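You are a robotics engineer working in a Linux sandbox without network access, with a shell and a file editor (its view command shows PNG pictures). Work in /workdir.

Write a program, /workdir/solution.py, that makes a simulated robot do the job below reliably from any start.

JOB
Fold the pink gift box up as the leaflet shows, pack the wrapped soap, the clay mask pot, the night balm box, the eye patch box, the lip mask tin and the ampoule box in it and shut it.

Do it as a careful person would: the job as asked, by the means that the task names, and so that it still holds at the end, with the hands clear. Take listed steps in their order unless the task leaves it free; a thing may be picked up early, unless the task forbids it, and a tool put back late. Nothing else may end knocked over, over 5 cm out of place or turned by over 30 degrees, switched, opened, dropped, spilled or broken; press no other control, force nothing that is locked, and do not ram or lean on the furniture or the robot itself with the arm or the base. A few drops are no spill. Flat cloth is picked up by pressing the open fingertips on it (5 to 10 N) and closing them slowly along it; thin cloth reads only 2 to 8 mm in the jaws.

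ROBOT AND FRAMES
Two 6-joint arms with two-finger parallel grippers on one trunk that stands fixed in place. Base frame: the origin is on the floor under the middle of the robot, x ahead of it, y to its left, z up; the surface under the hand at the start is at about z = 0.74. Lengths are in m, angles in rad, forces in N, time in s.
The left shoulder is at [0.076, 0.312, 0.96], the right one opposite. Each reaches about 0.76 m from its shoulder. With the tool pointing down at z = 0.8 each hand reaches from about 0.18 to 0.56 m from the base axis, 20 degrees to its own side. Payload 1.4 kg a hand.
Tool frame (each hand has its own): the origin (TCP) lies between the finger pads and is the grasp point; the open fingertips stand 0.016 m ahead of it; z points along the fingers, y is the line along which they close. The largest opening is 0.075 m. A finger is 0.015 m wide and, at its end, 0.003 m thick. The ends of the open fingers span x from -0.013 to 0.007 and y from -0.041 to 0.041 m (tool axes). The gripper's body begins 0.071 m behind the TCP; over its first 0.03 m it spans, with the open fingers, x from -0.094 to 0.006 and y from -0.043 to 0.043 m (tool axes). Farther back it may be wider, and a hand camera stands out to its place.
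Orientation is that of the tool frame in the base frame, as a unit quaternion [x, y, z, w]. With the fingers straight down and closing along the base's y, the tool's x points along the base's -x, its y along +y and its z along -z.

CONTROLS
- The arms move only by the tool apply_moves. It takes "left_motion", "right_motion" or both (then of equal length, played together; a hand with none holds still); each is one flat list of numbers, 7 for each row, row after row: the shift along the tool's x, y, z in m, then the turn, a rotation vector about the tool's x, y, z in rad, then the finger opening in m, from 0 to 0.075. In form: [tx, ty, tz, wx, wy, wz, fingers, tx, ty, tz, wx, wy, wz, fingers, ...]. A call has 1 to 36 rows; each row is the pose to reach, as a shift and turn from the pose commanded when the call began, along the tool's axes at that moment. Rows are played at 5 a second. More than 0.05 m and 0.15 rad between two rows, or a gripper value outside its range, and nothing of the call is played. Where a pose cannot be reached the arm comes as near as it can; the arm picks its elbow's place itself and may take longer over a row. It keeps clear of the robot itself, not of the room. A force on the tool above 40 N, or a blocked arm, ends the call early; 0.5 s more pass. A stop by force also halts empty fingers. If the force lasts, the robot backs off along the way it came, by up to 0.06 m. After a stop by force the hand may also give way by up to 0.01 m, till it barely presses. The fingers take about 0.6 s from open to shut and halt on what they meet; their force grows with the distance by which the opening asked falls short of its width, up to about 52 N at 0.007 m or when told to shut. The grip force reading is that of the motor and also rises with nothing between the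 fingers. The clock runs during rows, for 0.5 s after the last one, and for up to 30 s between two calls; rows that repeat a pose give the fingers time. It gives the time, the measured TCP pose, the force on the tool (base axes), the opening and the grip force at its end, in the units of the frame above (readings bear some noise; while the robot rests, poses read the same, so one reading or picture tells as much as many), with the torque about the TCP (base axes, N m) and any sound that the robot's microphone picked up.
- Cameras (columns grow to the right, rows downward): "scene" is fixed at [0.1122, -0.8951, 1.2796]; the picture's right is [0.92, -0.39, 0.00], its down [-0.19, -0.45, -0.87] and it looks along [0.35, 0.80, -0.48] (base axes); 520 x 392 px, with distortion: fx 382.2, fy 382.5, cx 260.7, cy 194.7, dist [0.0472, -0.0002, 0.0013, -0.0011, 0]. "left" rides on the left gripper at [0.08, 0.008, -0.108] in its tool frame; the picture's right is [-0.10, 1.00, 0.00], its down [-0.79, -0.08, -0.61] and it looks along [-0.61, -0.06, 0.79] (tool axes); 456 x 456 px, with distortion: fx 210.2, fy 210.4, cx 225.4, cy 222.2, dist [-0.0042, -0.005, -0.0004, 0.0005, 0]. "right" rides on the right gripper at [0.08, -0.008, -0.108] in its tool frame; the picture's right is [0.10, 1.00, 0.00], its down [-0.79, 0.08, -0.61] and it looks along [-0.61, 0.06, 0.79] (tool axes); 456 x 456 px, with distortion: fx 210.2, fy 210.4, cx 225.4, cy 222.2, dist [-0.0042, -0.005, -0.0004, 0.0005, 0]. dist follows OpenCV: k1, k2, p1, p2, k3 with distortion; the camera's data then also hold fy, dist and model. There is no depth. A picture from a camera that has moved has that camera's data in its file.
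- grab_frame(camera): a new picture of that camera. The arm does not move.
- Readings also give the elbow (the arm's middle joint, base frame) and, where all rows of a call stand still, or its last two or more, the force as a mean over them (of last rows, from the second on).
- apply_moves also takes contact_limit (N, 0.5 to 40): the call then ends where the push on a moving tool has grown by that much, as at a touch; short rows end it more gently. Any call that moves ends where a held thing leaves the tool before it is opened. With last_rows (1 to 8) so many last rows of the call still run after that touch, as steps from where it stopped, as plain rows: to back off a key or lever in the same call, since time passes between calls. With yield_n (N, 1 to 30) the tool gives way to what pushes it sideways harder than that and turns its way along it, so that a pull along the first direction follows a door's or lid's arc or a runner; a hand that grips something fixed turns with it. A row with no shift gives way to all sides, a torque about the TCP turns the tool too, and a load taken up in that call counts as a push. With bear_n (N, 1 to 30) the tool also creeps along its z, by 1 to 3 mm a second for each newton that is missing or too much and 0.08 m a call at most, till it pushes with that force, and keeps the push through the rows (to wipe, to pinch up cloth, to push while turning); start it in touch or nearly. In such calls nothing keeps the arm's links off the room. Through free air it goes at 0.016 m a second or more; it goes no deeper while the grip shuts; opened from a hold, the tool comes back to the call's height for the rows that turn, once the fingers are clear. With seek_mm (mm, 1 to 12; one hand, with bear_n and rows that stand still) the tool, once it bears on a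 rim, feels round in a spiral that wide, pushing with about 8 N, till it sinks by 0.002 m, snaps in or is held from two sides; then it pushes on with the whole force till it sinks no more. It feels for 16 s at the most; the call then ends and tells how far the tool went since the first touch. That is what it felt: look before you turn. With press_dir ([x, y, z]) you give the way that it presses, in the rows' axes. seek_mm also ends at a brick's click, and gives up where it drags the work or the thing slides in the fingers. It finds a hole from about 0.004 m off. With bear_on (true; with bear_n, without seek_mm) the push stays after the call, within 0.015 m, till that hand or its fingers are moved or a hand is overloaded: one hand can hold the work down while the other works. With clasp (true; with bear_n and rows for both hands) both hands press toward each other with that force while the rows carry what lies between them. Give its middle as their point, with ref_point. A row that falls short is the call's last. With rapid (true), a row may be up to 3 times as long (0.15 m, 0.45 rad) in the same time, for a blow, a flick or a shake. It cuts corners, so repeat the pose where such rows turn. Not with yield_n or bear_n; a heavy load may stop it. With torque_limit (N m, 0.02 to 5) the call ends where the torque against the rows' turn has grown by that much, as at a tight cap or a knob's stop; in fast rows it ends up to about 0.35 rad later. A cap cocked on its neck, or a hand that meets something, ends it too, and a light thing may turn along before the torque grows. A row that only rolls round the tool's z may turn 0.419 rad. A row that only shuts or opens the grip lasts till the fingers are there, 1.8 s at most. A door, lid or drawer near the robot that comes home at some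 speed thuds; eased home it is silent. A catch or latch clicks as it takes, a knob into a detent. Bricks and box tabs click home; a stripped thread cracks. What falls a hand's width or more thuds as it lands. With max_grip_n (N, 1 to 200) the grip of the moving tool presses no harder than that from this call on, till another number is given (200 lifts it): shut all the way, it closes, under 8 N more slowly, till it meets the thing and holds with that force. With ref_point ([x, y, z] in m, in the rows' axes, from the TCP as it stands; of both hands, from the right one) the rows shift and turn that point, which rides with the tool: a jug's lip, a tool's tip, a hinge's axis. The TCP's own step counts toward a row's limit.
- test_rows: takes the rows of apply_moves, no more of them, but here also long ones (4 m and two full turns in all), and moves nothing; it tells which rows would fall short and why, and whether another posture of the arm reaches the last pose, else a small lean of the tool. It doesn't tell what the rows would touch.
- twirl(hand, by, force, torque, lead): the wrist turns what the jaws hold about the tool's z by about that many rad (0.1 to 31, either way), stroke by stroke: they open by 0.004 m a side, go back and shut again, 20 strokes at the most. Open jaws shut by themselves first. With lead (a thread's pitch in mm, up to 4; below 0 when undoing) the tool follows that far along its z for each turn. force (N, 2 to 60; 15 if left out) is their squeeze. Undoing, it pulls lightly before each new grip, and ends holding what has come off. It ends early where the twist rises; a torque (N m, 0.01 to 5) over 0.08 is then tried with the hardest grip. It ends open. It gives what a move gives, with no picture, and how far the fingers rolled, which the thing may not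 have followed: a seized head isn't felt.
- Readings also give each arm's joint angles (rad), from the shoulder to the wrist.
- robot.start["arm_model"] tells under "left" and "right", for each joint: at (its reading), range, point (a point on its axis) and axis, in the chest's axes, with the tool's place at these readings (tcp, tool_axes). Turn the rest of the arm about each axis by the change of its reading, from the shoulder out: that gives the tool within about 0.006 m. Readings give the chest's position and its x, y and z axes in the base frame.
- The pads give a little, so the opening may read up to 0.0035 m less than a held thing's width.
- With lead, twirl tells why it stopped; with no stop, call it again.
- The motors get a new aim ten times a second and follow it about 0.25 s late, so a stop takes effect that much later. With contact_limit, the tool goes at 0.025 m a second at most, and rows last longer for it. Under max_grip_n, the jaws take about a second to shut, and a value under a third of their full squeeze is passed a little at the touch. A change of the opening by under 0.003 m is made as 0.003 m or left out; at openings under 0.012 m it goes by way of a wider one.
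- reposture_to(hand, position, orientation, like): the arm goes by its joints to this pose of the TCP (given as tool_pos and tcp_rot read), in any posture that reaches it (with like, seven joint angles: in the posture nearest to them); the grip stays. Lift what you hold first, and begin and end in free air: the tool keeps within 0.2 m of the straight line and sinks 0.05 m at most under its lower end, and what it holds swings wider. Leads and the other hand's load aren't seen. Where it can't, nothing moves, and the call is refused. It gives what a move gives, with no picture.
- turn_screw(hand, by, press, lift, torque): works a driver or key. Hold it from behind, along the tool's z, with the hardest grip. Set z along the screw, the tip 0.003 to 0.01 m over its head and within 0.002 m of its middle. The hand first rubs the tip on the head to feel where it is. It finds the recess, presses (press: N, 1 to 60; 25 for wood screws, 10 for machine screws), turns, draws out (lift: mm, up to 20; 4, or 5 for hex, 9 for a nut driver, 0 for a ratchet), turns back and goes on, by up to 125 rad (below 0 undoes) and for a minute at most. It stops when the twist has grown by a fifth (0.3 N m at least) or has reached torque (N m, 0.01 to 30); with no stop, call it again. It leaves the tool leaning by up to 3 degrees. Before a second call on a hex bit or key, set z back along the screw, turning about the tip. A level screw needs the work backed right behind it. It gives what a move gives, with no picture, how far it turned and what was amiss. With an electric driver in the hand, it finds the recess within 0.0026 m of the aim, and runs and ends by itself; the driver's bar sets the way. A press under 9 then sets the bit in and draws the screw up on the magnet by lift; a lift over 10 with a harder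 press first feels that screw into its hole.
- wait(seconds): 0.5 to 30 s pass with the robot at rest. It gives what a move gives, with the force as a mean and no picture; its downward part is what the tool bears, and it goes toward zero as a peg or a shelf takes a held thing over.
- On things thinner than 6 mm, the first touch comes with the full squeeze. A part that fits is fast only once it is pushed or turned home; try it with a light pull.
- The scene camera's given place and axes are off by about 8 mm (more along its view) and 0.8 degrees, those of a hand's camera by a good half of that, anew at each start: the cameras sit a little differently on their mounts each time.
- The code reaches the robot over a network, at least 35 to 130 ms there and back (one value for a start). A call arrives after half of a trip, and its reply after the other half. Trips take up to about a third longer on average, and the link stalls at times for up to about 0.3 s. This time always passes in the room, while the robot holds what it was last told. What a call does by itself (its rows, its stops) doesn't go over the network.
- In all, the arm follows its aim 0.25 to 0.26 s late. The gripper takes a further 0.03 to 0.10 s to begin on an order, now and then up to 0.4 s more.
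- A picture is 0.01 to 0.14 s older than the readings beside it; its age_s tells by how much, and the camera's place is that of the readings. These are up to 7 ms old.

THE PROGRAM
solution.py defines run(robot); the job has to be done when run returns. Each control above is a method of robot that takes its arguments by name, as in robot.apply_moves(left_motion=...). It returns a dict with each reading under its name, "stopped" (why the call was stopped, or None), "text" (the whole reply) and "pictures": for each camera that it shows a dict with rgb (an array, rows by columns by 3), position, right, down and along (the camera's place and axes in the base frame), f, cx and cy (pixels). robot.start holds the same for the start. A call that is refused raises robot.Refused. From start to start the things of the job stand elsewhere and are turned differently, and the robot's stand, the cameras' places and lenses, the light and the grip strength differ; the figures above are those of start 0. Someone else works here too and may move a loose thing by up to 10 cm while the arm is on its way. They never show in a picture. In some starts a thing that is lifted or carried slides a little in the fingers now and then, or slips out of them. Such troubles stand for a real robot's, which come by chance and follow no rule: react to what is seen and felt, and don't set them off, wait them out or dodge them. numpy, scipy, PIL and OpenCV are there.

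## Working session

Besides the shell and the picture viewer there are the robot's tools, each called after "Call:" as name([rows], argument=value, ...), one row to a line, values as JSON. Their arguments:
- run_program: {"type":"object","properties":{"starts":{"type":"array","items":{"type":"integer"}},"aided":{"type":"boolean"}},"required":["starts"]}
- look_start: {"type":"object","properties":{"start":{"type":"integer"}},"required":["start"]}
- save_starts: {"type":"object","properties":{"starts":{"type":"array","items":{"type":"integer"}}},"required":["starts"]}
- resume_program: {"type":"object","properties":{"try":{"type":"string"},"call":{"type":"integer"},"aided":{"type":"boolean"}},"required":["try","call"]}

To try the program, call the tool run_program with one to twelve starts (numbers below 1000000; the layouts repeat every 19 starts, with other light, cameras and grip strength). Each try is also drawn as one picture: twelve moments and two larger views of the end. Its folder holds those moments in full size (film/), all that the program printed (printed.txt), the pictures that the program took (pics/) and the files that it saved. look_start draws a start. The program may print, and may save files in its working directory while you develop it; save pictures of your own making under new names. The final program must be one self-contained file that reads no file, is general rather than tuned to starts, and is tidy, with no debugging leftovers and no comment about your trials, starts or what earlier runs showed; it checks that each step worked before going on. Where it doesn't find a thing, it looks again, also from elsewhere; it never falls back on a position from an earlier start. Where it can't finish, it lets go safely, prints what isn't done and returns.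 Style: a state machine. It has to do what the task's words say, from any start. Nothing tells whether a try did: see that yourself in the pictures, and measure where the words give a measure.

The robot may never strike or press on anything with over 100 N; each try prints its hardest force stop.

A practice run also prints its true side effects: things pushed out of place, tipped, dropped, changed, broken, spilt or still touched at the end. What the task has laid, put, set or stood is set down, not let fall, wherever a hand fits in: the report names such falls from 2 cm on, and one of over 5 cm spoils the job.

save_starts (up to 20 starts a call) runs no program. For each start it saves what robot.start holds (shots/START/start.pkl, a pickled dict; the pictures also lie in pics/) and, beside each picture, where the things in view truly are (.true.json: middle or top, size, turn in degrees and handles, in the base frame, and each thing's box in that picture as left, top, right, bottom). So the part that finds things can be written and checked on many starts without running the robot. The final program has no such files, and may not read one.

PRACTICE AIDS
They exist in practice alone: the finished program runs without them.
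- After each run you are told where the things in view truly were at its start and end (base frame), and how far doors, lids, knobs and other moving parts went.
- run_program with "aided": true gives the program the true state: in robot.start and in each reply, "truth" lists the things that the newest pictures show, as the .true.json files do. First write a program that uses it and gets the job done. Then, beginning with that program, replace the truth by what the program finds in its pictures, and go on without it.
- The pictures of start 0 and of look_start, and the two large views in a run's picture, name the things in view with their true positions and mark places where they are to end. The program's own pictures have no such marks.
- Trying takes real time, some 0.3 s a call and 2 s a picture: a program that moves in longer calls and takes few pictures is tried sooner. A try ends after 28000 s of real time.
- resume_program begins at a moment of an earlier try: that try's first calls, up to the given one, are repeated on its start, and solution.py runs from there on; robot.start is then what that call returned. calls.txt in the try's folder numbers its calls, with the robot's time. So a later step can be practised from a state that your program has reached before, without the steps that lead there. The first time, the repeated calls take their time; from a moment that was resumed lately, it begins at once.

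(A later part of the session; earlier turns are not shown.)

```bash
cd /workdir/dev; cat p1_core.py p2_box.py p3_see.py
```

```text
import contextlib
import itertools
import math

import cv2
import numpy as np
from scipy.linalg import block_diag
from scipy.spatial.transform import Rotation

HANDS = ("left", "right")
UP = np.array([0.0, 0.0, 1.0])
OPEN = 0.075
TIP = np.array([0.0, 0.0, 0.016])       # end of the shut fingers, tool frame


# ---------------------------------------------------------------- geometry

def unit(v):
    v = np.asarray(v, float)
    return v / np.linalg.norm(v)


def turn(axis, angle):
    """Rotation matrix about a unit axis."""
    x, y, z = axis
    c, s = math.cos(angle), math.sin(angle)
    k = 1 - c
    return np.array([[c + x * x * k, x * y * k - z * s, x * z * k + y * s],
                     [y * x * k + z * s, c + y * y * k, y * z * k - x * s],
                     [z * x * k - y * s, z * y * k + x * s, c + z * z * k]])


def rot_exp(w):
    angle = math.sqrt(w[0] ** 2 + w[1] ** 2 + w[2] ** 2)
    return np.eye(3) if angle < 1e-12 else turn(np.asarray(w) / angle, angle)


def rot_log(R):
    w = 0.5 * np.array([R[2, 1] - R[1, 2], R[0, 2] - R[2, 0], R[1, 0] - R[0, 1]])
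    s, c = math.sqrt(w @ w), 0.5 * (R[0, 0] + R[1, 1] + R[2, 2] - 1)
    if c < -0.99:
        return Rotation.from_matrix(R).as_rotvec()
    return w if s < 1e-9 else w * (math.atan2(s, c) / s)


def pose(R=None, p=(0.0, 0.0, 0.0)):
    T = np.eye(4)
    if R is not None:
        T[:3, :3] = R
    T[:3, 3] = p
    return T


def inverse(T):
    return pose(T[:3, :3].T, -T[:3, :3].T @ T[:3, 3])


def carry(T, points):
    return np.asarray(points, float) @ T[:3, :3].T + T[:3, 3]


def shifted(T, way):
    return pose(T[:3, :3], T[:3, 3] + way)


def twisted(T, twist, pivot):
    """A pose shifted by twist[:3] and turned by twist[3:] about a pivot."""
    R = rot_exp(twist[3:])
    return pose(R, pivot - R @ pivot + twist[:3]) @ T


def blend(A, B, t):
    R = A[:3, :3] @ rot_exp(t * rot_log(A[:3, :3].T @ B[:3, :3]))
    return pose(R, A[:3, 3] + t * (B[:3, 3] - A[:3, 3]))


def apart(A, B):
    """Distance and angle between two poses."""
    return (float(np.linalg.norm(A[:3, 3] - B[:3, 3])),
            float(np.linalg.norm(rot_log(A[:3, :3].T @ B[:3, :3]))))


def axes(z, x):
    """Tool axes with the fingers along z and the camera side towards x."""
    z = unit(z)
    x = unit(np.asarray(x, float) - z * (z @ x))
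    return np.column_stack([x, np.cross(z, x), z])


def tool_at(point, R, contact=TIP):
    """Tool pose that puts a point of the tool at a place."""
    return pose(R, np.asarray(point, float) - R @ contact)


class Kinematics:
    """Forward and inverse kinematics of one arm, from the robot's own arm model."""
    JOINTS = [0, 1, 3, 4, 5, 6]
    SQUARE = np.radians([0, 0, 90, 90, 90, 0])      # upper arm up, forearm ahead, fingers down

    def __init__(self, start, hand):
        model = start["arm_model"][hand]
        chest = np.array(start["chest position"])
        self.q0 = np.array(model["at"])[self.JOINTS]
        self.range = np.array(model["range"])[self.JOINTS]
        self.point = np.array(model["point"])[self.JOINTS] + chest
        self.axis = np.array([unit(model["axis"][j]) for j in self.JOINTS])
        R = Rotation.from_matrix(np.array(model["tool_axes"]).T).as_matrix()
        self.home = pose(R, np.array(model["tcp"]) + chest)
        tool, axis, point = self.chain(self.SQUARE)
        self.sense = np.sign(axis.sum(1)) * [1, 1, 1, 1, -1, -1]    # the arms mirror each other
        wrist = np.r_[point[5, :2], point[4, 2]]
        self.base, self.wrist = point[0] * [1, 1, 0], carry(inverse(tool), wrist)
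        flat = (np.vstack([point[1:4], wrist]) - self.base) @ [1j, 0, 1]
        self.shoulder, self.links = flat[0], np.diff(flat)     # as z + ix in the arm's plane

    def chain(self, q):
        """Tool pose, and the axis and a point of each joint."""
        R, t = np.eye(3), np.zeros(3)
        axis, point = np.empty((6, 3)), np.empty((6, 3))
        for j in range(6):
            axis[j], point[j] = R @ self.axis[j], R @ self.point[j] + t
            R = R @ turn(self.axis[j], q[j] - self.q0[j])
            t = point[j] - R @ self.point[j]
        return pose(R, t) @ self.home, axis, point

    def forward(self, q):
        return self.chain(q)[0]

    def jacobian(self, q):
        T, axis, point = self.chain(q)
        return np.vstack([np.cross(axis, T[:3, 3] - point).T, axis.T])

    def solve(self, T):
        """Joint angles for a pose or an array of poses; out of reach, the elbow is straight."""
        T = np.asarray(T)
        wrist = T[..., :3, :3] @ self.wrist + T[..., :3, 3] - self.base
        heading = np.arctan2(wrist[..., 1], wrist[..., 0])
        c, s = np.cos(heading)[..., None], np.sin(heading)[..., None]
        flat = T[..., 2, :3] + 1j * (c * T[..., 0, :3] + s * T[..., 1, :3])
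        aside = c * T[..., 1, :3] - s * T[..., 0, :3]
        pitch = np.angle(-flat[..., 2])
        upper, fore, last = self.links
        span = (wrist[..., 2] + 1j * np.hypot(wrist[..., 0], wrist[..., 1])
                - last * np.exp(1j * pitch) - self.shoulder)
        cosine = (abs(span) ** 2 - abs(upper) ** 2 - abs(fore) ** 2) / (2 * abs(upper * fore))
        elbow = np.arccos(np.clip(cosine, -1, 1)) - np.angle(fore / upper)
        shoulder = np.angle(span / (upper + fore * np.exp(1j * elbow)))
        ahead = (flat * np.exp(-1j * pitch)[..., None]).imag
        return self.SQUARE + self.sense * np.stack(
            [heading, shoulder, elbow, pitch - shoulder - elbow, -np.arcsin(aside[..., 2]),
             np.arctan2(ahead[..., 1], -ahead[..., 0])], -1)

    def balls(self, T):
        """Middles of the balls that cover the hand and the forearm, for an array of poses."""
        T = np.asarray(T)
        heading, shoulder, elbow, wrist = np.moveaxis(
            ((self.solve(T) - self.SQUARE) * self.sense)[..., :4], -1, 0)
        upper, fore, last = self.links
        first = self.shoulder + upper * np.exp(1j * shoulder)
        link, down = fore * np.exp(1j * (shoulder + elbow)), np.exp(1j * (shoulder + elbow + wrist))
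        flat = np.stack([0.3 * link, 0.65 * link, link, link + last * down,
                         link + (last - 0.009 + 0.077j) * down], -1) + first[..., None]
        arm = self.base + np.stack([flat.imag * np.cos(heading)[..., None],
                                    flat.imag * np.sin(heading)[..., None], flat.real], -1)
        hand = np.array([[-0.005, 0.03, -0.015, 1], [-0.005, -0.03, -0.015, 1],
                         [-0.044, 0, -0.1, 1], [0.065, 0, -0.1, 1]]) @ T[..., :3, :].swapaxes(-1, -2)
        return np.concatenate([arm, hand], -2)


# ---------------------------------------------------------------- the box

TABLE = 0.74
CARD = 0.0015                           # thickness of the card
MID = 0.00085                           # height of the creases over the table


class Panel:
    """A flat part of the blank. Measures are in mm in the flat blank: u across the
    sides, v towards the front wall, from the middle of the floor."""

    def __init__(self, parent, hinge, out, outline):
        self.parent = parent
        self.hinge = np.array([*hinge, 0.0]) / 1000
        self.out = np.array([*out, 0.0])
        self.axis = np.cross(self.out, UP)
        corners = np.array([[u, v, 0.0] for u, v in outline]) / 1000
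        sides = np.roll(corners, -1, 0) - corners
        if np.cross(sides[0], sides[1])[2] < 0:
            corners = corners[::-1]
            sides = np.roll(corners, -1, 0) - corners
        self.corners = corners
        self.normals = np.array([unit(np.cross(s, UP)) for s in sides])
        self.limits = (self.normals * corners).sum(1)
        self.length = float(((corners - self.hinge) @ self.out).max())
        rim = np.vstack([np.linspace(a, a + side, int(np.linalg.norm(side) / 0.005) + 2)
                         for a, side in zip(corners, sides)])
        self.rim = rim[(rim - self.hinge) @ self.out > 0.003] if parent else rim[:0]


def both_ways(half):
    return half + [(-u, v) for u, v in half[::-1]]


def blank_panels():
    panels = {
        "floor": Panel(None, (0, 0), (1, 0), both_ways([(96, -74.5), (96, 74.5)])),
        "front": Panel("floor", (0, 74.5), (0, 1), both_ways([(95.5, 74.5), (95.5, 126.5)])),
        "top": Panel("front", (0, 126.5), (0, 1), both_ways([(95.5, 126.5), (95.5, 131.3)])),
        "inner": Panel("top", (0, 131.3), (0, 1), both_ways([(93, 131.3), (93, 182.7)])),
        "back": Panel("floor", (0, -74.5), (0, -1), both_ways([(95.5, -126.5), (95.5, -74.5)])),
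        "lid": Panel("back", (0, -126.5), (0, -1), both_ways([(92.5, -268.5), (92.5, -126.5)])),
        "flap": Panel("lid", (0, -268.5), (0, -1), both_ways([(76.5, -313.5), (87.6, -268.5)])),
    }
    for name, s in (("near", -1), ("far", 1)):
        def mirror(outline):
            return [(s * u, v) for u, v in outline]
        panels[name] = Panel("floor", (s * 96, 0), (s, 0), mirror(
            [(96, -72.2), (148, -72.2), (148, 72.2), (96, 72.2)]))
        panels[name + " front ear"] = Panel(name, (s * 122, 72.2), (0, 1), mirror(
            [(97.6, 72.2), (146.8, 72.2), (146.8, 113), (135.7, 131.5), (97.6, 131.5)]))
        panels[name + " back ear"] = Panel(name, (s * 122, -72.2), (0, -1), mirror(
            [(97.6, -72.2), (146.8, -72.2), (146.8, -110.5), (135.7, -128.8), (97.6, -128.8)]))
        panels[name + " wing"] = Panel("lid", (s * 92.5, -197), (s, 0), mirror(
            [(92.5, -129), (136.2, -179), (136.2, -245.5), (92.5, -263.5)]))
    return panels


PANELS = blank_panels()
CREASES = [name for name in PANELS if name != "floor"]


def lineage(name):
    return [name] + lineage(PANELS[name].parent) if name else []


CARRIES = {crease: np.array([crease in lineage(name) for name in PANELS]) for crease in CREASES}


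class Box:
    """Where the box stands and how far each crease is folded (rad)."""

    def __init__(self, x, y, yaw, folds=None):
        self.x, self.y, self.yaw = x, y, yaw
        self.folds = dict.fromkeys(CREASES, 0.0) | (folds or {})

    def moved(self, x, y, yaw):
        return Box(x, y, yaw, self.folds)

    def turned(self, angle, point):
        """Turned about a point of its own."""
        way = turn(UP, self.yaw) @ (point - turn(UP, angle) @ point)
        return self.moved(self.x + way[0], self.y + way[1], self.yaw + angle)

    def folded(self, folds):
        return Box(self.x, self.y, self.yaw, self.folds | folds)

    def frame(self):
        return pose(turn(UP, self.yaw), [self.x, self.y, TABLE])

    def frames(self):
        """For each panel, the motion from the flat blank to where it is now."""
        frames = {"floor": self.frame() @ pose(p=UP * MID)}
        for name in CREASES:
            panel = PANELS[name]
            R = turn(panel.axis, self.folds[name])
            frames[name] = frames[panel.parent] @ pose(R, panel.hinge - R @ panel.hinge)
        return frames

    def corners(self):
        return np.vstack([carry(T, PANELS[name].corners) for name, T in self.frames().items()])

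    def rims(self, *without):
        """Points on the edges of the panels that stand off the table."""
        points = np.vstack([carry(T, PANELS[name].rim) for name, T in self.frames().items()
                            if name not in without])
        return points[points[:, 2] > TABLE + 0.008]


class Crease:
    """A crease of a box: a point of it, and the directions round it."""

    def __init__(self, box, name, along=0.0):
        panel = PANELS[name]
        T = box.frames()[panel.parent]
        self.point, self.length = carry(T, panel.hinge + along * panel.axis), panel.length
        self.out, self.up, self.axis = T[:3, :3] @ panel.out, T[:3, 2], T[:3, :3] @ panel.axis

    def way(self, degrees):
        """Direction of the panel when it is folded that far."""
        return self.out * math.cos(math.radians(degrees)) + self.up * math.sin(math.radians(degrees))

    def at(self, radius, degrees):
        return self.point + radius * self.way(degrees)

    def grip(self, degrees, side, pitch=0.0):
        """Tool axes for taking the panel by its faces, over its edge."""
        return axes(-self.way(degrees), side * self.axis) @ turn([0, 1, 0], math.radians(pitch))


def first_hit(frames, origin, rays):
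    """Number of the panel that each ray meets first, or -1."""
    nearest, hit = np.full(len(rays), np.inf), np.full(len(rays), -1)
    for k, (name, T) in enumerate(frames.items()):
        panel = PANELS[name]
        start, ways = carry(inverse(T), origin), rays @ T[:3, :3]
        depth = -start[2] / np.where(np.abs(ways[:, 2]) < 1e-9, 1e-9, ways[:, 2])
        inside = ((start + depth[:, None] * ways) @ panel.normals.T <= panel.limits).all(1)
        inside &= (depth > 0) & (depth < nearest)
        nearest[inside], hit[inside] = depth[inside], k
    return hit


# ---------------------------------------------------------------- pictures

PINK = 0.13                             # card is pinker than this, the table and greys are not
PINK_STEP = 0.55                        # from the table to the card
CORNER_SPLITS = np.cumsum([len(panel.corners) for panel in PANELS.values()])[:-1]


class View:
    """A picture with its camera."""

    def __init__(self, picture, camera="scene"):
        self.camera, self.gain = camera, np.eye(6)      # how the estimated errors move the camera
        R = np.column_stack([picture["right"], picture["down"], picture["along"]])
        self.pose = pose(Rotation.from_matrix(R).as_matrix(), picture["position"])
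        self.given = self.pose
        self.pivot = self.pose[:3, 3]       # the point about which the pose is in doubt
        self.focal = np.array([picture["f"], picture.get("fy", picture["f"])])
        self.centre = np.array([picture["cx"], picture["cy"]])
        self.dist = np.array(picture.get("dist", np.zeros(5)), float)
        self.rgb = np.asarray(picture["rgb"])[..., :3]
        logs = np.log(cv2.GaussianBlur(self.rgb.astype(np.float32), (0, 0), 0.7) + 4)
        self.light = logs.mean(2)
        self.tint = logs[..., ::2] - logs[..., 1:2]         # red and blue against green
        self.pink = self.tint.sum(2)
        self.free = np.ones(self.light.shape, np.float32)   # 0 where the robot is in the way
        self.votes = None

    def hide(self, points, margin):
        """Leave out the part of the picture that a convex body covers."""
        hull = cv2.convexHull(self.project(points).round().astype(np.int32))
        cv2.fillConvexPoly(self.free, hull, 0)
        cv2.polylines(self.free, [hull], True, 0, 2 * margin)

    def project(self, points):
        local = (np.asarray(points, float) - self.pose[:3, 3]) @ self.pose[:3, :3]
        depth = np.maximum(local[..., 2], 0.01)
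        x, y = local[..., 0] / depth, local[..., 1] / depth
        k1, k2, p1, p2, _ = self.dist
        r2 = np.minimum(x * x + y * y, 2.5)
        grow = 1 + k1 * r2 + k2 * r2 * r2
        bent = np.stack([x * grow + 2 * p1 * x * y + p2 * (r2 + 2 * x * x),
                         y * grow + 2 * p2 * x * y + p1 * (r2 + 2 * y * y)], -1)
        return bent * self.focal + self.centre

    def rays(self, pixels):
        (fx, fy), (cx, cy) = self.focal, self.centre
        flat = cv2.undistortPoints(np.asarray(pixels, float).reshape(-1, 1, 2),
                                   np.array([[fx, 0, cx], [0, fy, cy], [0, 0, 1]]), self.dist)
        return np.c_[flat[:, 0], np.ones(len(flat))] @ self.pose[:3, :3].T

    def slope(self, points, normals):
        """How far each point moves along a picture direction for a step along x, y, z."""
        local = (points - self.pose[:3, 3]) @ self.pose[:3, :3]
        across = normals * self.focal / local[:, 2:]
        along = -(across * local[:, :2]).sum(1) / local[:, 2]
        return np.c_[across, along] @ self.pose[:3, :3].T

    def cover(self, box):
        """How well the box covers what is pink, and leaves the table bare."""
        if self.votes is None:
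            votes = np.interp(self.pink, [-0.15, -0.07, 0.14, 0.24], [-1, -0.3, -0.3, 1])
            self.votes = (votes * self.free)[::2, ::2].astype(np.float32)
        mask = np.zeros(self.votes.shape, np.uint8)
        corners = (self.project(box.corners()) * 4).round().astype(np.int32)
        for polygon in np.split(corners, CORNER_SPLITS):
            cv2.fillConvexPoly(mask, polygon, 1, shift=3)
        return float(self.votes[mask > 0].sum())

    def correct(self, twist):
        self.pose = twisted(self.given, twist, self.pivot)

    @staticmethod
    def read(image, pixels):
        """Values of an image at pixels; 0 outside of it."""
        where = np.asarray(pixels, np.float32)
        flat = where.reshape(-1, 2)
        flat = np.vstack([flat, np.zeros((-len(flat) % 1024 or 1024, 2), np.float32)])
        values = cv2.remap(image, flat.reshape(-1, 1024, 2), None, cv2.INTER_LINEAR)
        values = values.reshape(-1, *image.shape[2:])[:where.size // 2]
        return values.reshape(where.shape[:-1] + image.shape[2:])

    def across(self, image, pixels, normals, offsets):
        """Profiles of an image across edges, smoothed along them."""
        lines = pixels[:, None] + offsets[None, :, None] * normals[:, None]
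        beside = normals[:, None, ::-1] * [1, -1]
        return sum(self.read(image, lines + k * beside) for k in (-1.5, 0, 1.5)) / 3


def spaced(a, b, spacing=0.006):
    count = int(np.linalg.norm(b - a) / spacing)
    return [a + (b - a) * (i + 1) / (count + 1) for i in range(count)]


def blank_marks():
    """Points round each panel, and points on the creases and slits, which show as lines while
    the card is flat there. For each: its panel, the panel across the line or -1, its place in
    the flat blank and its outward direction."""
    names, marks = list(PANELS), []
    for k, (name, panel) in enumerate(PANELS.items()):
        for a, b, n in zip(panel.corners, np.roll(panel.corners, -1, 0), panel.normals):
            marks += [(k, -1, p, n) for p in spaced(a, b)]
            if name not in ("floor", "top", "inner") and n @ panel.out < -0.99:
                marks += [(k, names.index(panel.parent), p, n) for p in spaced(a, b)]
            elif "ear" in name and n[0] * a[0] < -0.09:
                marks += [(k, names.index(name.split()[1]), p + 0.00075 * n, n)
                          for p in spaced(a, b, 0.004)]
    return [np.array(column) for column in zip(*marks)]


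MARKS = blank_marks()


class Edges:
    """The box's edges and lines as a camera should see them."""

    def __init__(self, view, box):
        frames = box.frames()
        owner, other, flat, outward = MARKS
        placed = np.array(list(frames.values()))
        T, line = placed[owner], other >= 0
        points = np.einsum("nij,nj->ni", T[:, :3, :3], flat) + T[:, :3, 3]
        outward, faces = np.einsum("nij,nj->ni", T[:, :3, :3], outward), T[:, :3, 2]
        pixels = view.project(points)
        along = view.project(points + 0.001 * np.cross(faces, outward)) - pixels
        normals = along[:, ::-1] * [1, -1] / (np.linalg.norm(along, axis=1)[:, None] + 1e-9)
        slope = view.slope(points, normals)
        sign = np.where((slope * outward).sum(1) < 0, -1, 1)[:, None]
        normals, slope = normals * sign, slope * sign
        side = np.where(line[:, None], view.pose[:3, 3] - points, slope)
        points = points + 0.5 * CARD * faces * np.sign((side * faces).sum(1))[:, None]
        seen = ((view.read(view.free, pixels) > 0.99) & (np.linalg.norm(along, axis=1) > 0.08)
                & ((points - view.pose[:3, 3]) @ view.pose[:3, 2] > 0.03)
                & (~line | (np.abs(T - placed[other]).max((1, 2)) < 0.08)))
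        owner, other, line = owner[seen], other[seen], line[seen]
        points, pixels, normals = points[seen], pixels[seen], normals[seen]
        inner, outer, beyond = (
            first_hit(frames, view.pose[:3, 3], view.rays(pixels + k * normals))
            if len(pixels) else owner for k in (-1.5, 1.5, 5.0))
        level = (outer >= 0) & (np.abs((placed[outer, :3, 2] * placed[owner, :3, 2]).sum(1)) > 0.95)
        keep = np.where(line, beyond == other,
                        (inner == owner) & ~level & ((outer < 0) == (beyond < 0)))
        self.owner, self.points, self.normals = owner[keep], points[keep], normals[keep]
        self.line, self.outline = line[keep], (~line & (outer < 0))[keep]
        self.view, self.frames, self.pixels = view, frames, view.project(self.points)

    def strengths(self, reach):
        """How much the picture looks like each edge, at offsets up to reach pixels."""
        view = self.view
        offsets = np.arange(-reach - 4, reach + 4.1, 0.5)
        pink, light, free = (view.across(image, self.pixels, self.normals, offsets)
                             for image in (view.pink, view.light, view.free))
        count = len(offsets) - 16

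        def near(values, first, last):
            return sum(values[:, 8 + k:8 + k + count] for k in range(first, last + 1)) / (
                last - first + 1)
        inside, outside = near(pink, -6, -2), near(pink, 2, 6)
        outline = (near(pink, -4, -1) - near(pink, 1, 4)) / PINK_STEP
        outline *= (inside > PINK) & (outside < PINK)
        outline *= near(light, 2, 6) > near(light, -6, -2) - 0.45
        step = [near(v, -3, -1) - near(v, 1, 3) - (near(v, -6, -4) - near(v, -3, -1)
                + near(v, 1, 3) - near(v, 4, 6)) * 2 / 3 for v in (light, pink)]
        fold = np.minimum(np.hypot(step[0] / 0.2, step[1] / 0.4), 1.2)
        line = np.tanh((near(light, -8, -5) + near(light, 5, 8) - 2 * near(light, -2, 2)) / 0.12)
        on_card = np.minimum(inside, outside) > PINK
        strength = np.where(self.outline[:, None], outline,
                            np.where(self.line[:, None], line, fold) * on_card)
        return offsets[8:-8], strength * (near(free, -8, 8) > 0.99)

    def match(self, reach):
        """For each edge the offset at which the picture shows it, and how surely."""
        offsets, strength = self.strengths(reach)
        best = np.argmax(strength * np.exp(-0.5 * (offsets / reach) ** 2), 1)
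        rows = np.arange(len(best))
        for _ in range(2):
            best = np.clip(best, 1, len(offsets) - 2)
            best += np.argmax([strength[rows, best + k] for k in (-1, 0, 1)], 0) - 1
        best = np.clip(best, 1, len(offsets) - 2)
        a, b, c = (strength[rows, best + k] for k in (-1, 0, 1))
        peak = np.clip(0.5 * (a - c) / np.minimum(a - 2 * b + c, -1e-6), -1, 1)
        sure = np.clip((b - 0.25) / 0.3, 0, 1) * np.where(self.outline, 1.0, 0.5)
        return offsets[best] + 0.5 * peak, sure

    def evidence(self):
        """How well the edges are borne out where they are expected."""
        best = np.clip(self.strengths(2)[1].max(1, initial=0), 0, 1)
        return float((best - 0.3)[~self.line].sum())

    def slopes(self, box, creases):
        """How the edges move in the picture with the box's x, y, yaw and creases,
        and with the camera."""
        slope = self.view.slope(self.points, self.normals)
        columns = [slope[:, 0], slope[:, 1],
                   np.cross(self.points - [box.x, box.y, 0], slope)[:, 2]]
        for name in creases:
            T, panel = self.frames[name], PANELS[name]
            moves = CARRIES[name][self.owner]
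            lever = np.cross(self.points - carry(T, panel.hinge), slope)
            columns.append(moves * (lever @ (T[:3, :3] @ panel.axis)))
        return np.column_stack(columns), -np.c_[slope, np.cross(self.points - self.view.pivot, slope)]


def robust_step(J, miss, sure, prior, offset, reach):
    """Least-squares step that heeds stray matches less and less."""
    step = np.zeros(len(prior))
    for scale in np.geomspace(reach, max(0.2 * reach, 0.7), 5):
        weight = sure / (1 + ((miss - J @ step) / scale) ** 2) ** 2
        normal = (J.T * weight) @ J + prior
        step = np.linalg.solve(normal, J.T @ (weight * miss) - prior @ offset)
    return step, normal, weight


def finger_outline(width):
    """The fingers' outline as the hand's camera sees it: points in the tool frame, the
    direction of the outline there, and on which side the background is."""
    outer, inner = np.arange(0.009, -0.05, -0.004), np.arange(0.009, -0.03, -0.004)
    thick = np.interp(-outer, [-0.0098, 0.0135, 0.05], [0.002, 0.0061, 0.0211])
    pad = np.interp(-inner, [-0.0098, 0.002, 0.03], [-0.0004, -0.0002, 0.0017])
    lines, sides = [], []
    for s in (1, -1):
        lines += [np.c_[np.full(len(outer), 0.007), s * (width / 2 + thick), outer],
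                  np.c_[0.93 * inner - 0.0163, s * (width / 2 + pad), inner]]
        sides += [s] * len(outer) + [-s] * len(inner)
    return np.vstack(lines), np.vstack([np.gradient(a, axis=0) for a in lines]), np.array(sides)


def fit_mount(picture, tool, width):
    """How the camera truly sits on the hand, from the fingers in its picture: a twist in the
    tool frame, and the share of their outline that was found."""
    view = View(picture)
    view.pose = view.given = inverse(tool) @ view.pose
    view.pivot = view.given[:3, 3]
    bright = np.exp(view.light / 2)
    points, along, sides = finger_outline(width)
    prior, twist = np.diag(np.repeat([0.004, 0.007], 3) ** -2.0), np.zeros(6)
    for reach in (18, 10, 6, 3, 3):
        pixels = view.project(points)
        normals = (view.project(points + 0.1 * along) - pixels)[:, ::-1] * [1, -1]
        normals *= (np.sign(normals[:, 0]) * sides / np.linalg.norm(normals, axis=1))[:, None]
        offsets = np.arange(-reach - 2, reach + 2.1, 0.25)
        line = view.across(bright, pixels, normals, offsets)
        rise = line[:, 16:] + line[:, 12:-4] - line[:, 4:-12] - line[:, :-16]
        slope = view.slope(points, normals)
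        step, _, weight = robust_step(
            -np.c_[slope, np.cross(points - view.pivot, slope)], offsets[8:-8][rise.argmax(1)],
            np.clip(rise.max(1) / 3 - 0.3, 0, 1), prior, twist, reach)
        twist += step
        view.correct(twist)
    return twist, float(weight.mean())


def hide_gripper(view, tool, width):
    """Leave a hand's own gripper out of its camera's picture."""
    for s in (1, -1):
        finger = np.array([[0.007, 0.002, 0.016], [-0.004, -0.001, 0.016], [0.007, 0.024, -0.056],
                           [-0.05, 0.0, -0.035], [0.007, 0.0, -0.056]])
        view.hide(carry(tool, (finger + [0, width / 2, 0]) * [1, s, 1]), 4)
    view.hide(carry(tool, [[0.007, y, z] for y in (-0.2, 0.2) for z in (-0.055, -0.13)]), 4)
```

```bash
cd /workdir/dev; cat p4_know.py p5_arm.py p5_room.py
```

```text
# ---------------------------------------------------------------- what is known

SLOT = {name: k for k, name in enumerate(["x", "y", "yaw"] + CREASES)}
OWN = len(SLOT)
ERRORS = {"left": slice(OWN, OWN + 9), "right": slice(OWN + 9, OWN + 18),
          "scene": slice(OWN + 18, OWN + 24)}
VIEW_DOUBT = np.repeat([0.0012, 0.005], 3)      # what is left of a camera's error in each picture


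def choices(step=4.0, **ranges):
    """All the ways that creases may stand, from ranges in degrees."""
    found = [{}]
    for name, (low, high) in ranges.items():
        angles = np.radians(np.linspace(low, high, int((high - low) / step) + 2))
        found = [folds | {name.replace("_", " "): angle} for folds in found for angle in angles]
    return found


class Estimate:
    """The box's place and creases, each arm's errors (offsets of its joints and its base) and
    the error of the scene camera's pose, with their covariance."""

    def __init__(self):
        arm = np.diag(np.r_[np.radians([0.5, 0.4, 0.4, 3.0, 1.8, 1.8]), 0.004, 0.004, 0.004])
        arm[6, 3] = 0.25 * arm[3, 3]        # the wrist's offset is made up for at the base
        self.mean = np.zeros(OWN + 24)
        self.cov = block_diag(np.eye(3), 1e-5 * np.eye(OWN - 3), arm @ arm.T, arm @ arm.T,
                              np.diag(np.repeat([0.008, 0.014], 3) ** 2))

    @staticmethod
    def box_of(state):
        return Box(*state[:3], dict(zip(CREASES, state[3:OWN])))

    @property
    def box(self):
        return self.box_of(self.mean)

    def angle(self, crease):
        return math.degrees(self.mean[SLOT[crease]])

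    def doubt(self, name):
        return math.sqrt(self.cov[SLOT[name], SLOT[name]])

    def assume(self, name, value, doubt):
        k = SLOT[name]
        self.cov[k], self.cov[:, k] = 0, 0
        self.mean[k], self.cov[k, k] = value, doubt ** 2

    def loosen(self, doubt, *names):
        for name in names:
            self.cov[SLOT[name], SLOT[name]] += doubt ** 2

    def disturb(self, doubt):
        """The box may have moved by about that much."""
        self.loosen(doubt, "x", "y")
        self.loosen(5 * doubt, "yaw")

    def place(self, box, doubt):
        for name, value, scale in (("x", box.x, 1), ("y", box.y, 1), ("yaw", box.yaw, 5)):
            self.assume(name, value, scale * doubt)

    @staticmethod
    def arm_gain(J):
        """How an arm's errors move its tool."""
        return np.c_[J, np.eye(6)[:, :3]]

    def arm_error(self, hand, J):
        return self.arm_gain(J) @ self.mean[ERRORS[hand]]

    def search(self, views, box, reach, groups=()):
        """Slide and turn the box, and try the creases' choices, till it covers the pink best."""
        def cover(box):
            return sum(view.cover(box) for view in views)
        for step in np.geomspace(max(reach / 2, 0.004), 0.002, 4):
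            for group in groups if step > 0.003 else ():
                box = max((box.folded(folds) for folds in group), key=cover)
            best = cover(box)
            for _ in range(8):
                moves = [box.moved(box.x + dx, box.y + dy, box.yaw + 6 * da) for dx, dy, da
                         in step * np.vstack([np.eye(3), -np.eye(3)])]
                moves += [box.turned(side * 6 * step, [0, v, 0])
                          for side in (1, -1) for v in (0.12, -0.15)]
                scores = [cover(moved) for moved in moves]
                if max(scores) <= best:
                    break
                box, best = moves[int(np.argmax(scores))], max(scores)
        return box

    def refine(self, views, state, reaches, without=()):
        """Fit everything to the edges in the pictures, from a first guess. It gives the state
        with each view's own error, its information, and each view's matches."""
        size = len(self.mean)
        prior = block_diag(np.linalg.inv(self.cov), *[np.diag(VIEW_DOUBT ** -2.0)] * len(views))
        centre = np.r_[self.mean, np.zeros(6 * len(views))]
        state = np.r_[state, centre[len(state):]]
        left_out = sum((CARRIES[name] for name in without), np.zeros(len(PANELS), int)) > 0
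        gains = [np.zeros((6, len(state))) for _ in views]
        for k, (view, gain) in enumerate(zip(views, gains)):
            gain[:, ERRORS[view.camera]] = view.gain
            gain[:, size + 6 * k:size + 6 * k + 6] = np.eye(6)
        for reach in reaches:
            box, rows, misses, weights, edges = self.box_of(state), [], [], [], []
            for view, gain in zip(views, gains):
                view.correct(gain @ state)
                seen = Edges(view, box)
                miss, sure = seen.match(reach)
                own, camera = seen.slopes(box, CREASES)
                row = camera @ gain
                row[:, :OWN] = own
                rows.append(row)
                misses.append(miss)
                weights.append(0.5 * sure * ~left_out[seen.owner] * (~seen.line | (reach < 9)))
                edges.append(seen)
            step, information, weight = robust_step(
                np.vstack(rows), np.concatenate(misses), np.concatenate(weights),
                prior, state - centre, reach)
            state = state + step
        for view, gain in zip(views, gains):
            view.correct(gain @ state)
        found = 2 * weight[np.concatenate([seen.outline for seen in edges])]
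        return state, information, found

    def update(self, views, groups=()):
        """Take in new pictures; each group lists the ways that some creases may stand now.
        It tells whether the pictures bear the box out, and only then keeps what they show."""
        for view in views:
            view.correct(view.gain @ self.mean[ERRORS[view.camera]])
        box = self.search(views, self.box, 2 * self.doubt("x"), groups)
        loose = [name for group in groups for name in group[0]]
        for name in loose:
            self.assume(name, box.folds[name], 0.15)
        state = np.r_[box.x, box.y, box.yaw, self.mean[3:]]
        unsure = any(np.diag(self.cov)[ERRORS[view.camera]][3] > 4e-4 for view in views)
        state = self.refine(views, state, (24, 17, 12, 8, 5) if unsure else (10, 7, 5), loose)[0]
        for group in groups:
            box = self.box_of(state)
            boxes = sorted((box.folded(folds) for folds in group),
                           key=lambda box: -sum(view.cover(box) for view in views))[:40]
            box = max(boxes, key=lambda box: sum(
                Edges(view, box).evidence() + view.cover(box) / 12 for view in views))
            for name in group[0]:
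                state[SLOT[name]] = self.mean[SLOT[name]] = box.folds[name]
        state, information, found = self.refine(views, state, (5, 4, 3, 3))
        self.agreement = found.sum() / (len(found) + 10)
        if self.agreement < 0.4:
            return False
        size = len(self.mean)
        self.mean, self.cov = state[:size], np.linalg.inv(information)[:size, :size]
        return True

    def find(self, view):
        """Look for the box anywhere on the table, in the scene picture."""
        view.correct(self.mean[ERRORS["scene"]])
        x, y = np.meshgrid(np.arange(0.1, 0.85, 0.005), np.arange(-0.8, 0.5, 0.005))
        pink = view.read(view.pink, view.project(np.stack([x, y, np.full(x.shape, TABLE)], -1)))
        count, labels, stats, _ = cv2.connectedComponentsWithStats(
            cv2.erode((pink > 0.2).astype(np.uint8), np.ones((3, 3))))
        if count < 2:
            return False
        blob = labels == 1 + np.argmax(stats[1:, cv2.CC_STAT_AREA])
        middle = self.box.moved(0, 0, 0).corners().mean(0)
        boxes = []
        for yaw in np.radians(np.arange(-180, 180, 15)):
            off = turn(UP, yaw) @ middle
            boxes.append(self.box.moved(x[blob].mean() - off[0], y[blob].mean() - off[1], yaw))
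        boxes = sorted(boxes, key=view.cover)[-8:]
        self.place(max((self.search([view], box, 0.05) for box in boxes), key=view.cover), 0.02)
        return True


# ---------------------------------------------------------------- the arms

STIFFNESS = np.array([180.0, 330.0, 160.0, 20.0, 10.0, 10.0])      # of the joints, N m per rad
FLEX = 0.00012                          # m per N that the links give, unseen by the motors
ELBOW_RANGE = (0.6, 2.78)
SLAB = 0.185                            # low down, the hands keep ahead of the robot's base plate
BULK = np.array([[0.08, 0.0, -0.108], [-0.04, 0.05, -0.085], [-0.04, -0.05, -0.085],
                 [-0.04, 0.0, -0.17]])  # camera, ends of the fingers' rail and wrist
RADII = np.array([0.054, 0.054, 0.056, 0.035, 0.035, 0.022, 0.022, 0.04, 0.044])    # of its balls


def arms_apart(first, second):
    """The least gap between one arm's balls at some poses and the other's at some others.
    Axes before those of the poses are kept."""
    between = np.linalg.norm(first[..., :, None, :, None, :] - second[..., None, :, None, :, :],
                             axis=-1)
    return (between - RADII - RADII[:, None]).min((-4, -3, -2, -1))


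def touches(poses, width, points, margin):
    """Whether a hand at any of some poses comes that near to any of some points."""
    poses = np.reshape(poses, (-1, 4, 4))
    x, y, z = np.moveaxis((points - poses[:, None, :3, 3]) @ poses[:, :3, :3], -1, 0)
    back, aside = TIP[2] - z, np.abs(y) - width / 2
    finger = ((back > -margin) & (x < 0.007 + margin) & (x > -0.004 - 0.9 * back - 1.3 * margin)
              & (x > -0.06 - margin) & (aside > -margin)
              & (aside < np.interp(back, [0, 0.03, 0.066], [0.003, 0.006, 0.021]) + margin))
    palm = ((np.abs(back - 0.11) < 0.03 + margin) & (np.abs(x + 0.04) < 0.055 + margin)
            & (np.abs(y) < 0.052 + margin))
    camera = np.hypot(np.hypot(x - np.clip(x, 0, 0.08), y), back - 0.124) < 0.035 + margin
    wrist = (back > 0.11) & (np.hypot(x + 0.035, y) < 0.042 + margin)
    return bool((finger | palm | camera | wrist).any())


class Trouble(Exception):
    """A step can't be done as it was planned."""


class Halt(Trouble):
    """The robot didn't play a move to its end."""


class Slip(Halt):
    """What the fingers held has left them."""


class Arm:
    """Moves one hand along true tool poses."""

    def __init__(self, rig, hand):
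        self.rig, self.hand = rig, hand
        self.kin = Kinematics(rig.robot.start, hand)
        self.aim = self.kin.home            # commanded pose, as the motors see it
        self.width = OPEN                   # commanded opening
        self.goal = self.kin.home           # true pose that was last asked for
        self.trim = np.zeros(3)             # makes up for the joints' friction and sag
        self.mounts = []                    # fits of how the camera sits on the hand

    def get(self, name):
        return self.rig.reading[f"{self.hand}_{name}"]

    def joints(self):
        return np.array(self.get("joint angles"))[Kinematics.JOINTS]

    def read_pose(self):
        return pose(Rotation.from_quat(self.get("tcp_rot")).as_matrix(), self.get("tool_pos"))

    def error(self, q):
        """Twist from the pose that the motors tell to the true one."""
        return self.rig.estimate.arm_error(self.hand, self.kin.jacobian(q))

    def tool(self):
        T = self.read_pose()
        return twisted(T, self.error(self.joints()), T[:3, 3])

    def view(self, picture):
        """A picture of this hand's camera, placed as well as the fingers in it tell."""
        tool, width = self.read_pose(), self.get("gripper_width")
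        if len(self.mounts) < 8:
            twist, share = fit_mount(picture, tool, width)
            if share > 0.7:
                self.mounts.append(twist)
        view = View(picture, self.hand)
        seat = inverse(tool) @ view.pose
        if self.mounts:
            seat = twisted(seat, np.median(self.mounts, 0), seat[:3, 3])
        view.pose = view.given = tool @ seat
        view.pivot, view.gain = tool[:3, 3], Estimate.arm_gain(self.kin.jacobian(self.joints()))
        hide_gripper(view, tool, width)
        return view

    def reaches(self, poses, spare=0.0):
        """Whether the arm can take a pose, or each of an array of them, with room to spare."""
        poses, error = np.asarray(poses), self.rig.estimate.mean[ERRORS[self.hand]]
        q = self.kin.solve(poses - pose(p=error[6:]) + np.eye(4)) - error[:6]
        low, high = self.kin.range.T
        bulk = poses[..., :3, :3] @ BULK.T + poses[..., :3, 3:]
        clear = (bulk[..., 0, :] > SLAB + spare) | (bulk[..., 2, :] > TABLE + 0.16)
        return ((np.minimum(q - low, high - q).min(-1) > 0.08 + 5 * spare) & clear.all(-1)
                & (q[..., 2] > ELBOW_RANGE[0] + 16 * spare) & (q[..., 2] < ELBOW_RANGE[1] - 6 * spare)
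                & (bulk[..., 2, :].min(-1) > TABLE + 0.035))

    def effort(self, poses):
        """How far the joints have to go to each pose."""
        return np.abs((self.kin.solve(poses) - self.joints()) * [2, 2, 2, 1, 1, 0.5]).sum(-1)

    def pressing(self, T, point, force):
        """The pose to ask for so that the tool stands at T while a force acts on it at a point."""
        q = self.kin.solve(T)
        give = self.kin.jacobian(q).T @ np.r_[force, np.cross(point - T[:3, 3], force)] / STIFFNESS
        return self.kin.forward(q - give) @ inverse(self.kin.forward(q)) @ T

    def touch(self, T, force=7.0):
        """Come down to about a pose, till the fingers stand on what is there."""
        self.move(shifted(T, 0.011 * UP), hold=1)
        self.settle()
        free = self.get("force")[2]
        for depth in np.arange(-0.001, 0.012, 0.002):
            self.move(shifted(T, -depth * UP), step=0.006)
            if self.get("force")[2] - free > force:
                break

    def bear(self, T, point, force):
        """Come down to about a pose, and press with that force on a point under the fingers."""
        self.touch(T, 5.0)
        sunk = (self.tool()[2, 3] - T[2, 3]) * UP
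        self.move(self.pressing(shifted(T, sunk), point + sunk, force * UP), step=0.005, hold=1)
        for _ in range(3):
            if self.keep(None, force):
                break
            self.move(hold=1)

    def keep(self, T, force):
        """While pressing down, trim the aim towards that force and towards the place of a pose.
        It tells whether the force was right already."""
        softness = (self.kin.jacobian(self.joints())[2] ** 2 / STIFFNESS).sum() + FLEX
        missing = force + 2 - self.get("force")[2]          # the joints' friction reads as 2 N
        self.trim = self.trim - UP * np.clip(0.4 * missing * softness, -0.003, 0.003)
        if T is not None:
            miss = (T[:3, 3] - self.tool()[:3, 3]) * [1, 1, 0]
            self.trim = self.trim + np.clip(0.7 * miss, -0.008, 0.008)
        return abs(missing) < 4.5

    def move(self, *path, width=None, step=0.04, turn_step=0.13, hold=0, **options):
        """Go through poses, each given alone or with a finger opening."""
        self.width = self.width if width is None else width
        rows = []
        before, opening = self.aim, self.width
        for item in path or [self.goal]:
            self.goal, self.width = item if isinstance(item, tuple) else (item, self.width)
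            error = self.error(self.kin.solve(self.goal))
            after = twisted(self.goal, np.r_[self.trim, 0, 0, 0] - error, self.goal[:3, 3])
            count = max(1, math.ceil(max(np.array(apart(before, after)) / [step, turn_step])))
            rows += [(blend(before, after, t), opening + t * (self.width - opening))
                     for t in np.arange(1, count + 1) / count]
            before, opening = after, self.width
        rows += rows[-1:] * hold
        for first in range(0, len(rows), 36):
            self.play(rows[first:first + 36], options)

    def play(self, rows, options):
        back, flat = inverse(self.aim), []
        for T, width in rows:
            D = back @ T
            flat += [*D[:3, 3], *rot_log(D[:3, :3]), min(max(width, 0.0), OPEN)]
        self.rig.call("apply_moves", **{self.hand + "_motion": [float(x) for x in flat]}, **options)
        self.aim = rows[-1][0]
        stopped = self.rig.reading["stopped"]
        if stopped or "out of reach" in self.rig.reading["text"]:
            for arm in self.rig.arms.values() if stopped else [self]:
                arm.resume()
            kind = Slip if "left the tool" in (stopped or "") else Halt
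            raise kind(f"the {self.hand} hand was stopped: {stopped or 'out of reach'}")

    def resume(self):
        """After a stop the command is where the hand has got to."""
        self.aim, self.goal, self.trim = self.read_pose(), self.tool(), np.zeros(3)

    def settle(self, within=0.0015):
        """In free air, take out what the tool is off its goal."""
        for _ in range(2):
            miss = self.goal[:3, 3] - self.tool()[:3, 3]
            if np.linalg.norm(miss) > 0.02:
                goal = self.goal
                self.resume()
                self.move(goal, hold=1)
            elif np.linalg.norm(miss) > within:
                self.trim = self.trim + 0.8 * miss
                self.move(hold=1)

    def route(self, T, since=None):
        """The way to a pose by the joints, no lower than its lower end where that can be."""
        since = self.goal if since is None else since
        start, end = self.kin.solve([since, T])
        lowest, path = min(since[2, 3], T[2, 3]), []
        for t in np.linspace(0, 1, int(np.abs(end - start).max() / 0.11) + 2)[1:]:
            between = self.kin.forward(start + t * (end - start))
            raised = shifted(between, UP * max(0.0, lowest - between[2, 3]))
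            path.append(raised if self.reaches(raised) else between)
        return path

    def travel(self, T, width=None):
        self.trim = np.zeros(3)
        self.move(*self.route(T), width=width, step=0.048, turn_step=0.145, hold=1)

    @property
    def berth(self):
        """Where the hand waits, over its own base."""
        side = np.sign(self.kin.base[1])
        return tool_at([0.26, 0.38 * side, TABLE + 0.2], axes(-UP, [-1.0, 0.0, 0.0]))

    def lift_off(self):
        """Stop pressing down, without dragging what is under the fingers."""
        here = self.tool()
        self.trim = np.zeros(3)
        self.move(shifted(here, 0.003 * UP), shifted(here, 0.015 * UP), step=0.008)

    def lifted(self, T, height):
        """A pose straight over another, or over it and in where the arm is too short, with the tip
        at least that high."""
        way = max(TABLE + height - carry(T, TIP)[2], 0.0) * UP
        inward = unit((self.kin.base - T[:3, 3]) * [1, 1, 0])
        poses = [shifted(T, way + k * inward) for k in np.arange(0, 0.1, 0.01)]
        good = self.reaches(poses)
        return poses[int(np.argmax(good))] if way.any() and good.any() else T

    def rise(self, height):
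        T = self.lifted(self.goal, height)
        if T is not self.goal:
            self.move(T)

    @property
    def other(self):
        return self.rig.right if self is self.rig.left else self.rig.left

    def gap(self, poses):
        """How near the arm comes to the other one at some poses."""
        return arms_apart(self.kin.balls(poses), self.other.kin.balls([self.other.goal]))

    def back_out(self):
        """From wherever the hand is, open it a little and draw it back and up."""
        self.resume()
        self.move(width=min(self.get("gripper_width") + 0.02, OPEN), hold=2, max_grip_n=200)
        inward = unit((self.kin.base - self.goal[:3, 3]) * [1, 1, 0])
        for way in (0.03 * UP - 0.02 * self.goal[:3, 2], 0.05 * UP):
            poses = [shifted(self.goal, way + k * inward) for k in (0.0, 0.015, 0.04, -0.03)]
            fit = [self.reaches(T) and self.gap([T]) > min(self.gap([self.goal]), 0.01)
                   for T in poses]
            if any(fit) and carry(self.goal, TIP)[2] < TABLE + 0.12:
                self.move(poses[int(np.argmax(fit))])


# ---------------------------------------------------------------- the table

CELL = 0.005
GRID = np.stack(np.meshgrid(np.arange(0.0, 1.0, CELL), np.arange(-1.0, 0.7, CELL), [TABLE],
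                            indexing="ij"), -1)[:, :, 0]


def cells(points):
    return ((np.asarray(points)[..., :2] - GRID[0, 0, :2]) / CELL).round().astype(np.int32)


def opened(mask, size):
    return cv2.morphologyEx(mask.astype(np.uint8), cv2.MORPH_OPEN, np.ones((size, size), np.uint8))


def distances(mask):
    """For each cell of the table's map, how far it is from the nearest cell outside a mask."""
    return cv2.distanceTransform(mask.astype(np.uint8), cv2.DIST_L2, 5) * CELL


class Room:
    """A map of where the table bears the box, and of what is in its way."""

    def __init__(self, view, box):
        """From a picture of the whole table, whose colour is that round the box."""
        pixels, card = view.project(GRID), np.zeros(GRID.shape[:2], np.uint8)
        for polygon in np.split(cells(box.corners())[:, ::-1], CORNER_SPLITS):
            cv2.fillConvexPoly(card, polygon, 1)
        tint, light = view.read(view.tint, pixels), view.read(view.light, pixels)
        off = distances(card == 0)
        ring = (off > 0.015) & (off < 0.1) & (light > 2) & (GRID[..., 0] > box.x - 0.05)
        odd = np.linalg.norm(tint - np.median(tint[ring], 0), axis=-1)
        dark = np.median(light[ring]) - light
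        wood = opened((odd < 0.08) & (dark < 0.6), 5)
        labels = cv2.connectedComponents(wood | (off < 0.025))[1]
        wood &= labels == labels[tuple(cells([box.x, box.y]))]
        table = cv2.fillConvexPoly(np.zeros_like(card), cv2.convexHull(cv2.findNonZero(wood)), 1)
        self.inside = distances(table) - CELL
        things = opened((odd > 0.15) & (off > 0.015) & (self.inside > 0.02), 3)
        things = cv2.morphologyEx(things, cv2.MORPH_CLOSE, np.ones((9, 9), np.uint8))
        self.clear = distances((things == 0) & (GRID[..., 0] > SLAB - 0.03))

    @staticmethod
    def least(field, T, points):
        """The least value of a map under some points, for each of some motions."""
        where = T[:, :2, :3] @ np.asarray(points).T + T[:, :2, 3:] - GRID[0, 0, :2, None]
        i, j = np.clip((where / CELL).round().astype(int), 0,
                       np.array(field.shape)[:, None] - 1).swapaxes(0, 1)
        return field[i, j].min(1)

    def bears(self, T, points, spare):
        return self.least(self.inside, T, points) > spare if len(points) else True

    def spots(self, points):
        """Poses on the table for putting a small thing down, clear of some more points."""
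        free = GRID[::4, ::4][(np.minimum(self.inside, self.clear - 0.015) > 0.045)[::4, ::4]]
        free = free[np.linalg.norm(free[:, None, :2] - points[::3, :2], axis=-1).min(1) > 0.07]
        return places(free[:, :1], free[:, 1:2], np.radians(np.arange(0, 360, 20))).reshape(
            -1, 4, 4) @ pose(p=TABLE * UP)

    def leeway(self, model, T):
        """How far the box stays from other things, for each of some places of it."""
        corners = model.corners()
        return self.least(self.clear, T, np.vstack([corners, (corners + np.roll(corners, 1, 0)) / 2]))

    def passable(self, model, now, shifts):
        """Which shifts of x, y and yaw keep the box on the table and clear of other things."""
        good = np.ones(len(shifts), bool)
        for measure, least in ((lambda T: self.least(self.inside, T, [[0, 0, 0], [0, -0.1, 0]]), 0.05),
                               (lambda T: self.leeway(model, T), 0.02)):
            least = min(least, measure(places(*now)[None])[0])
            for t in (1.0, 0.66, 0.33):
                good[good] = measure(places(*(now + t * shifts[good]).T)) >= least
        return good
```

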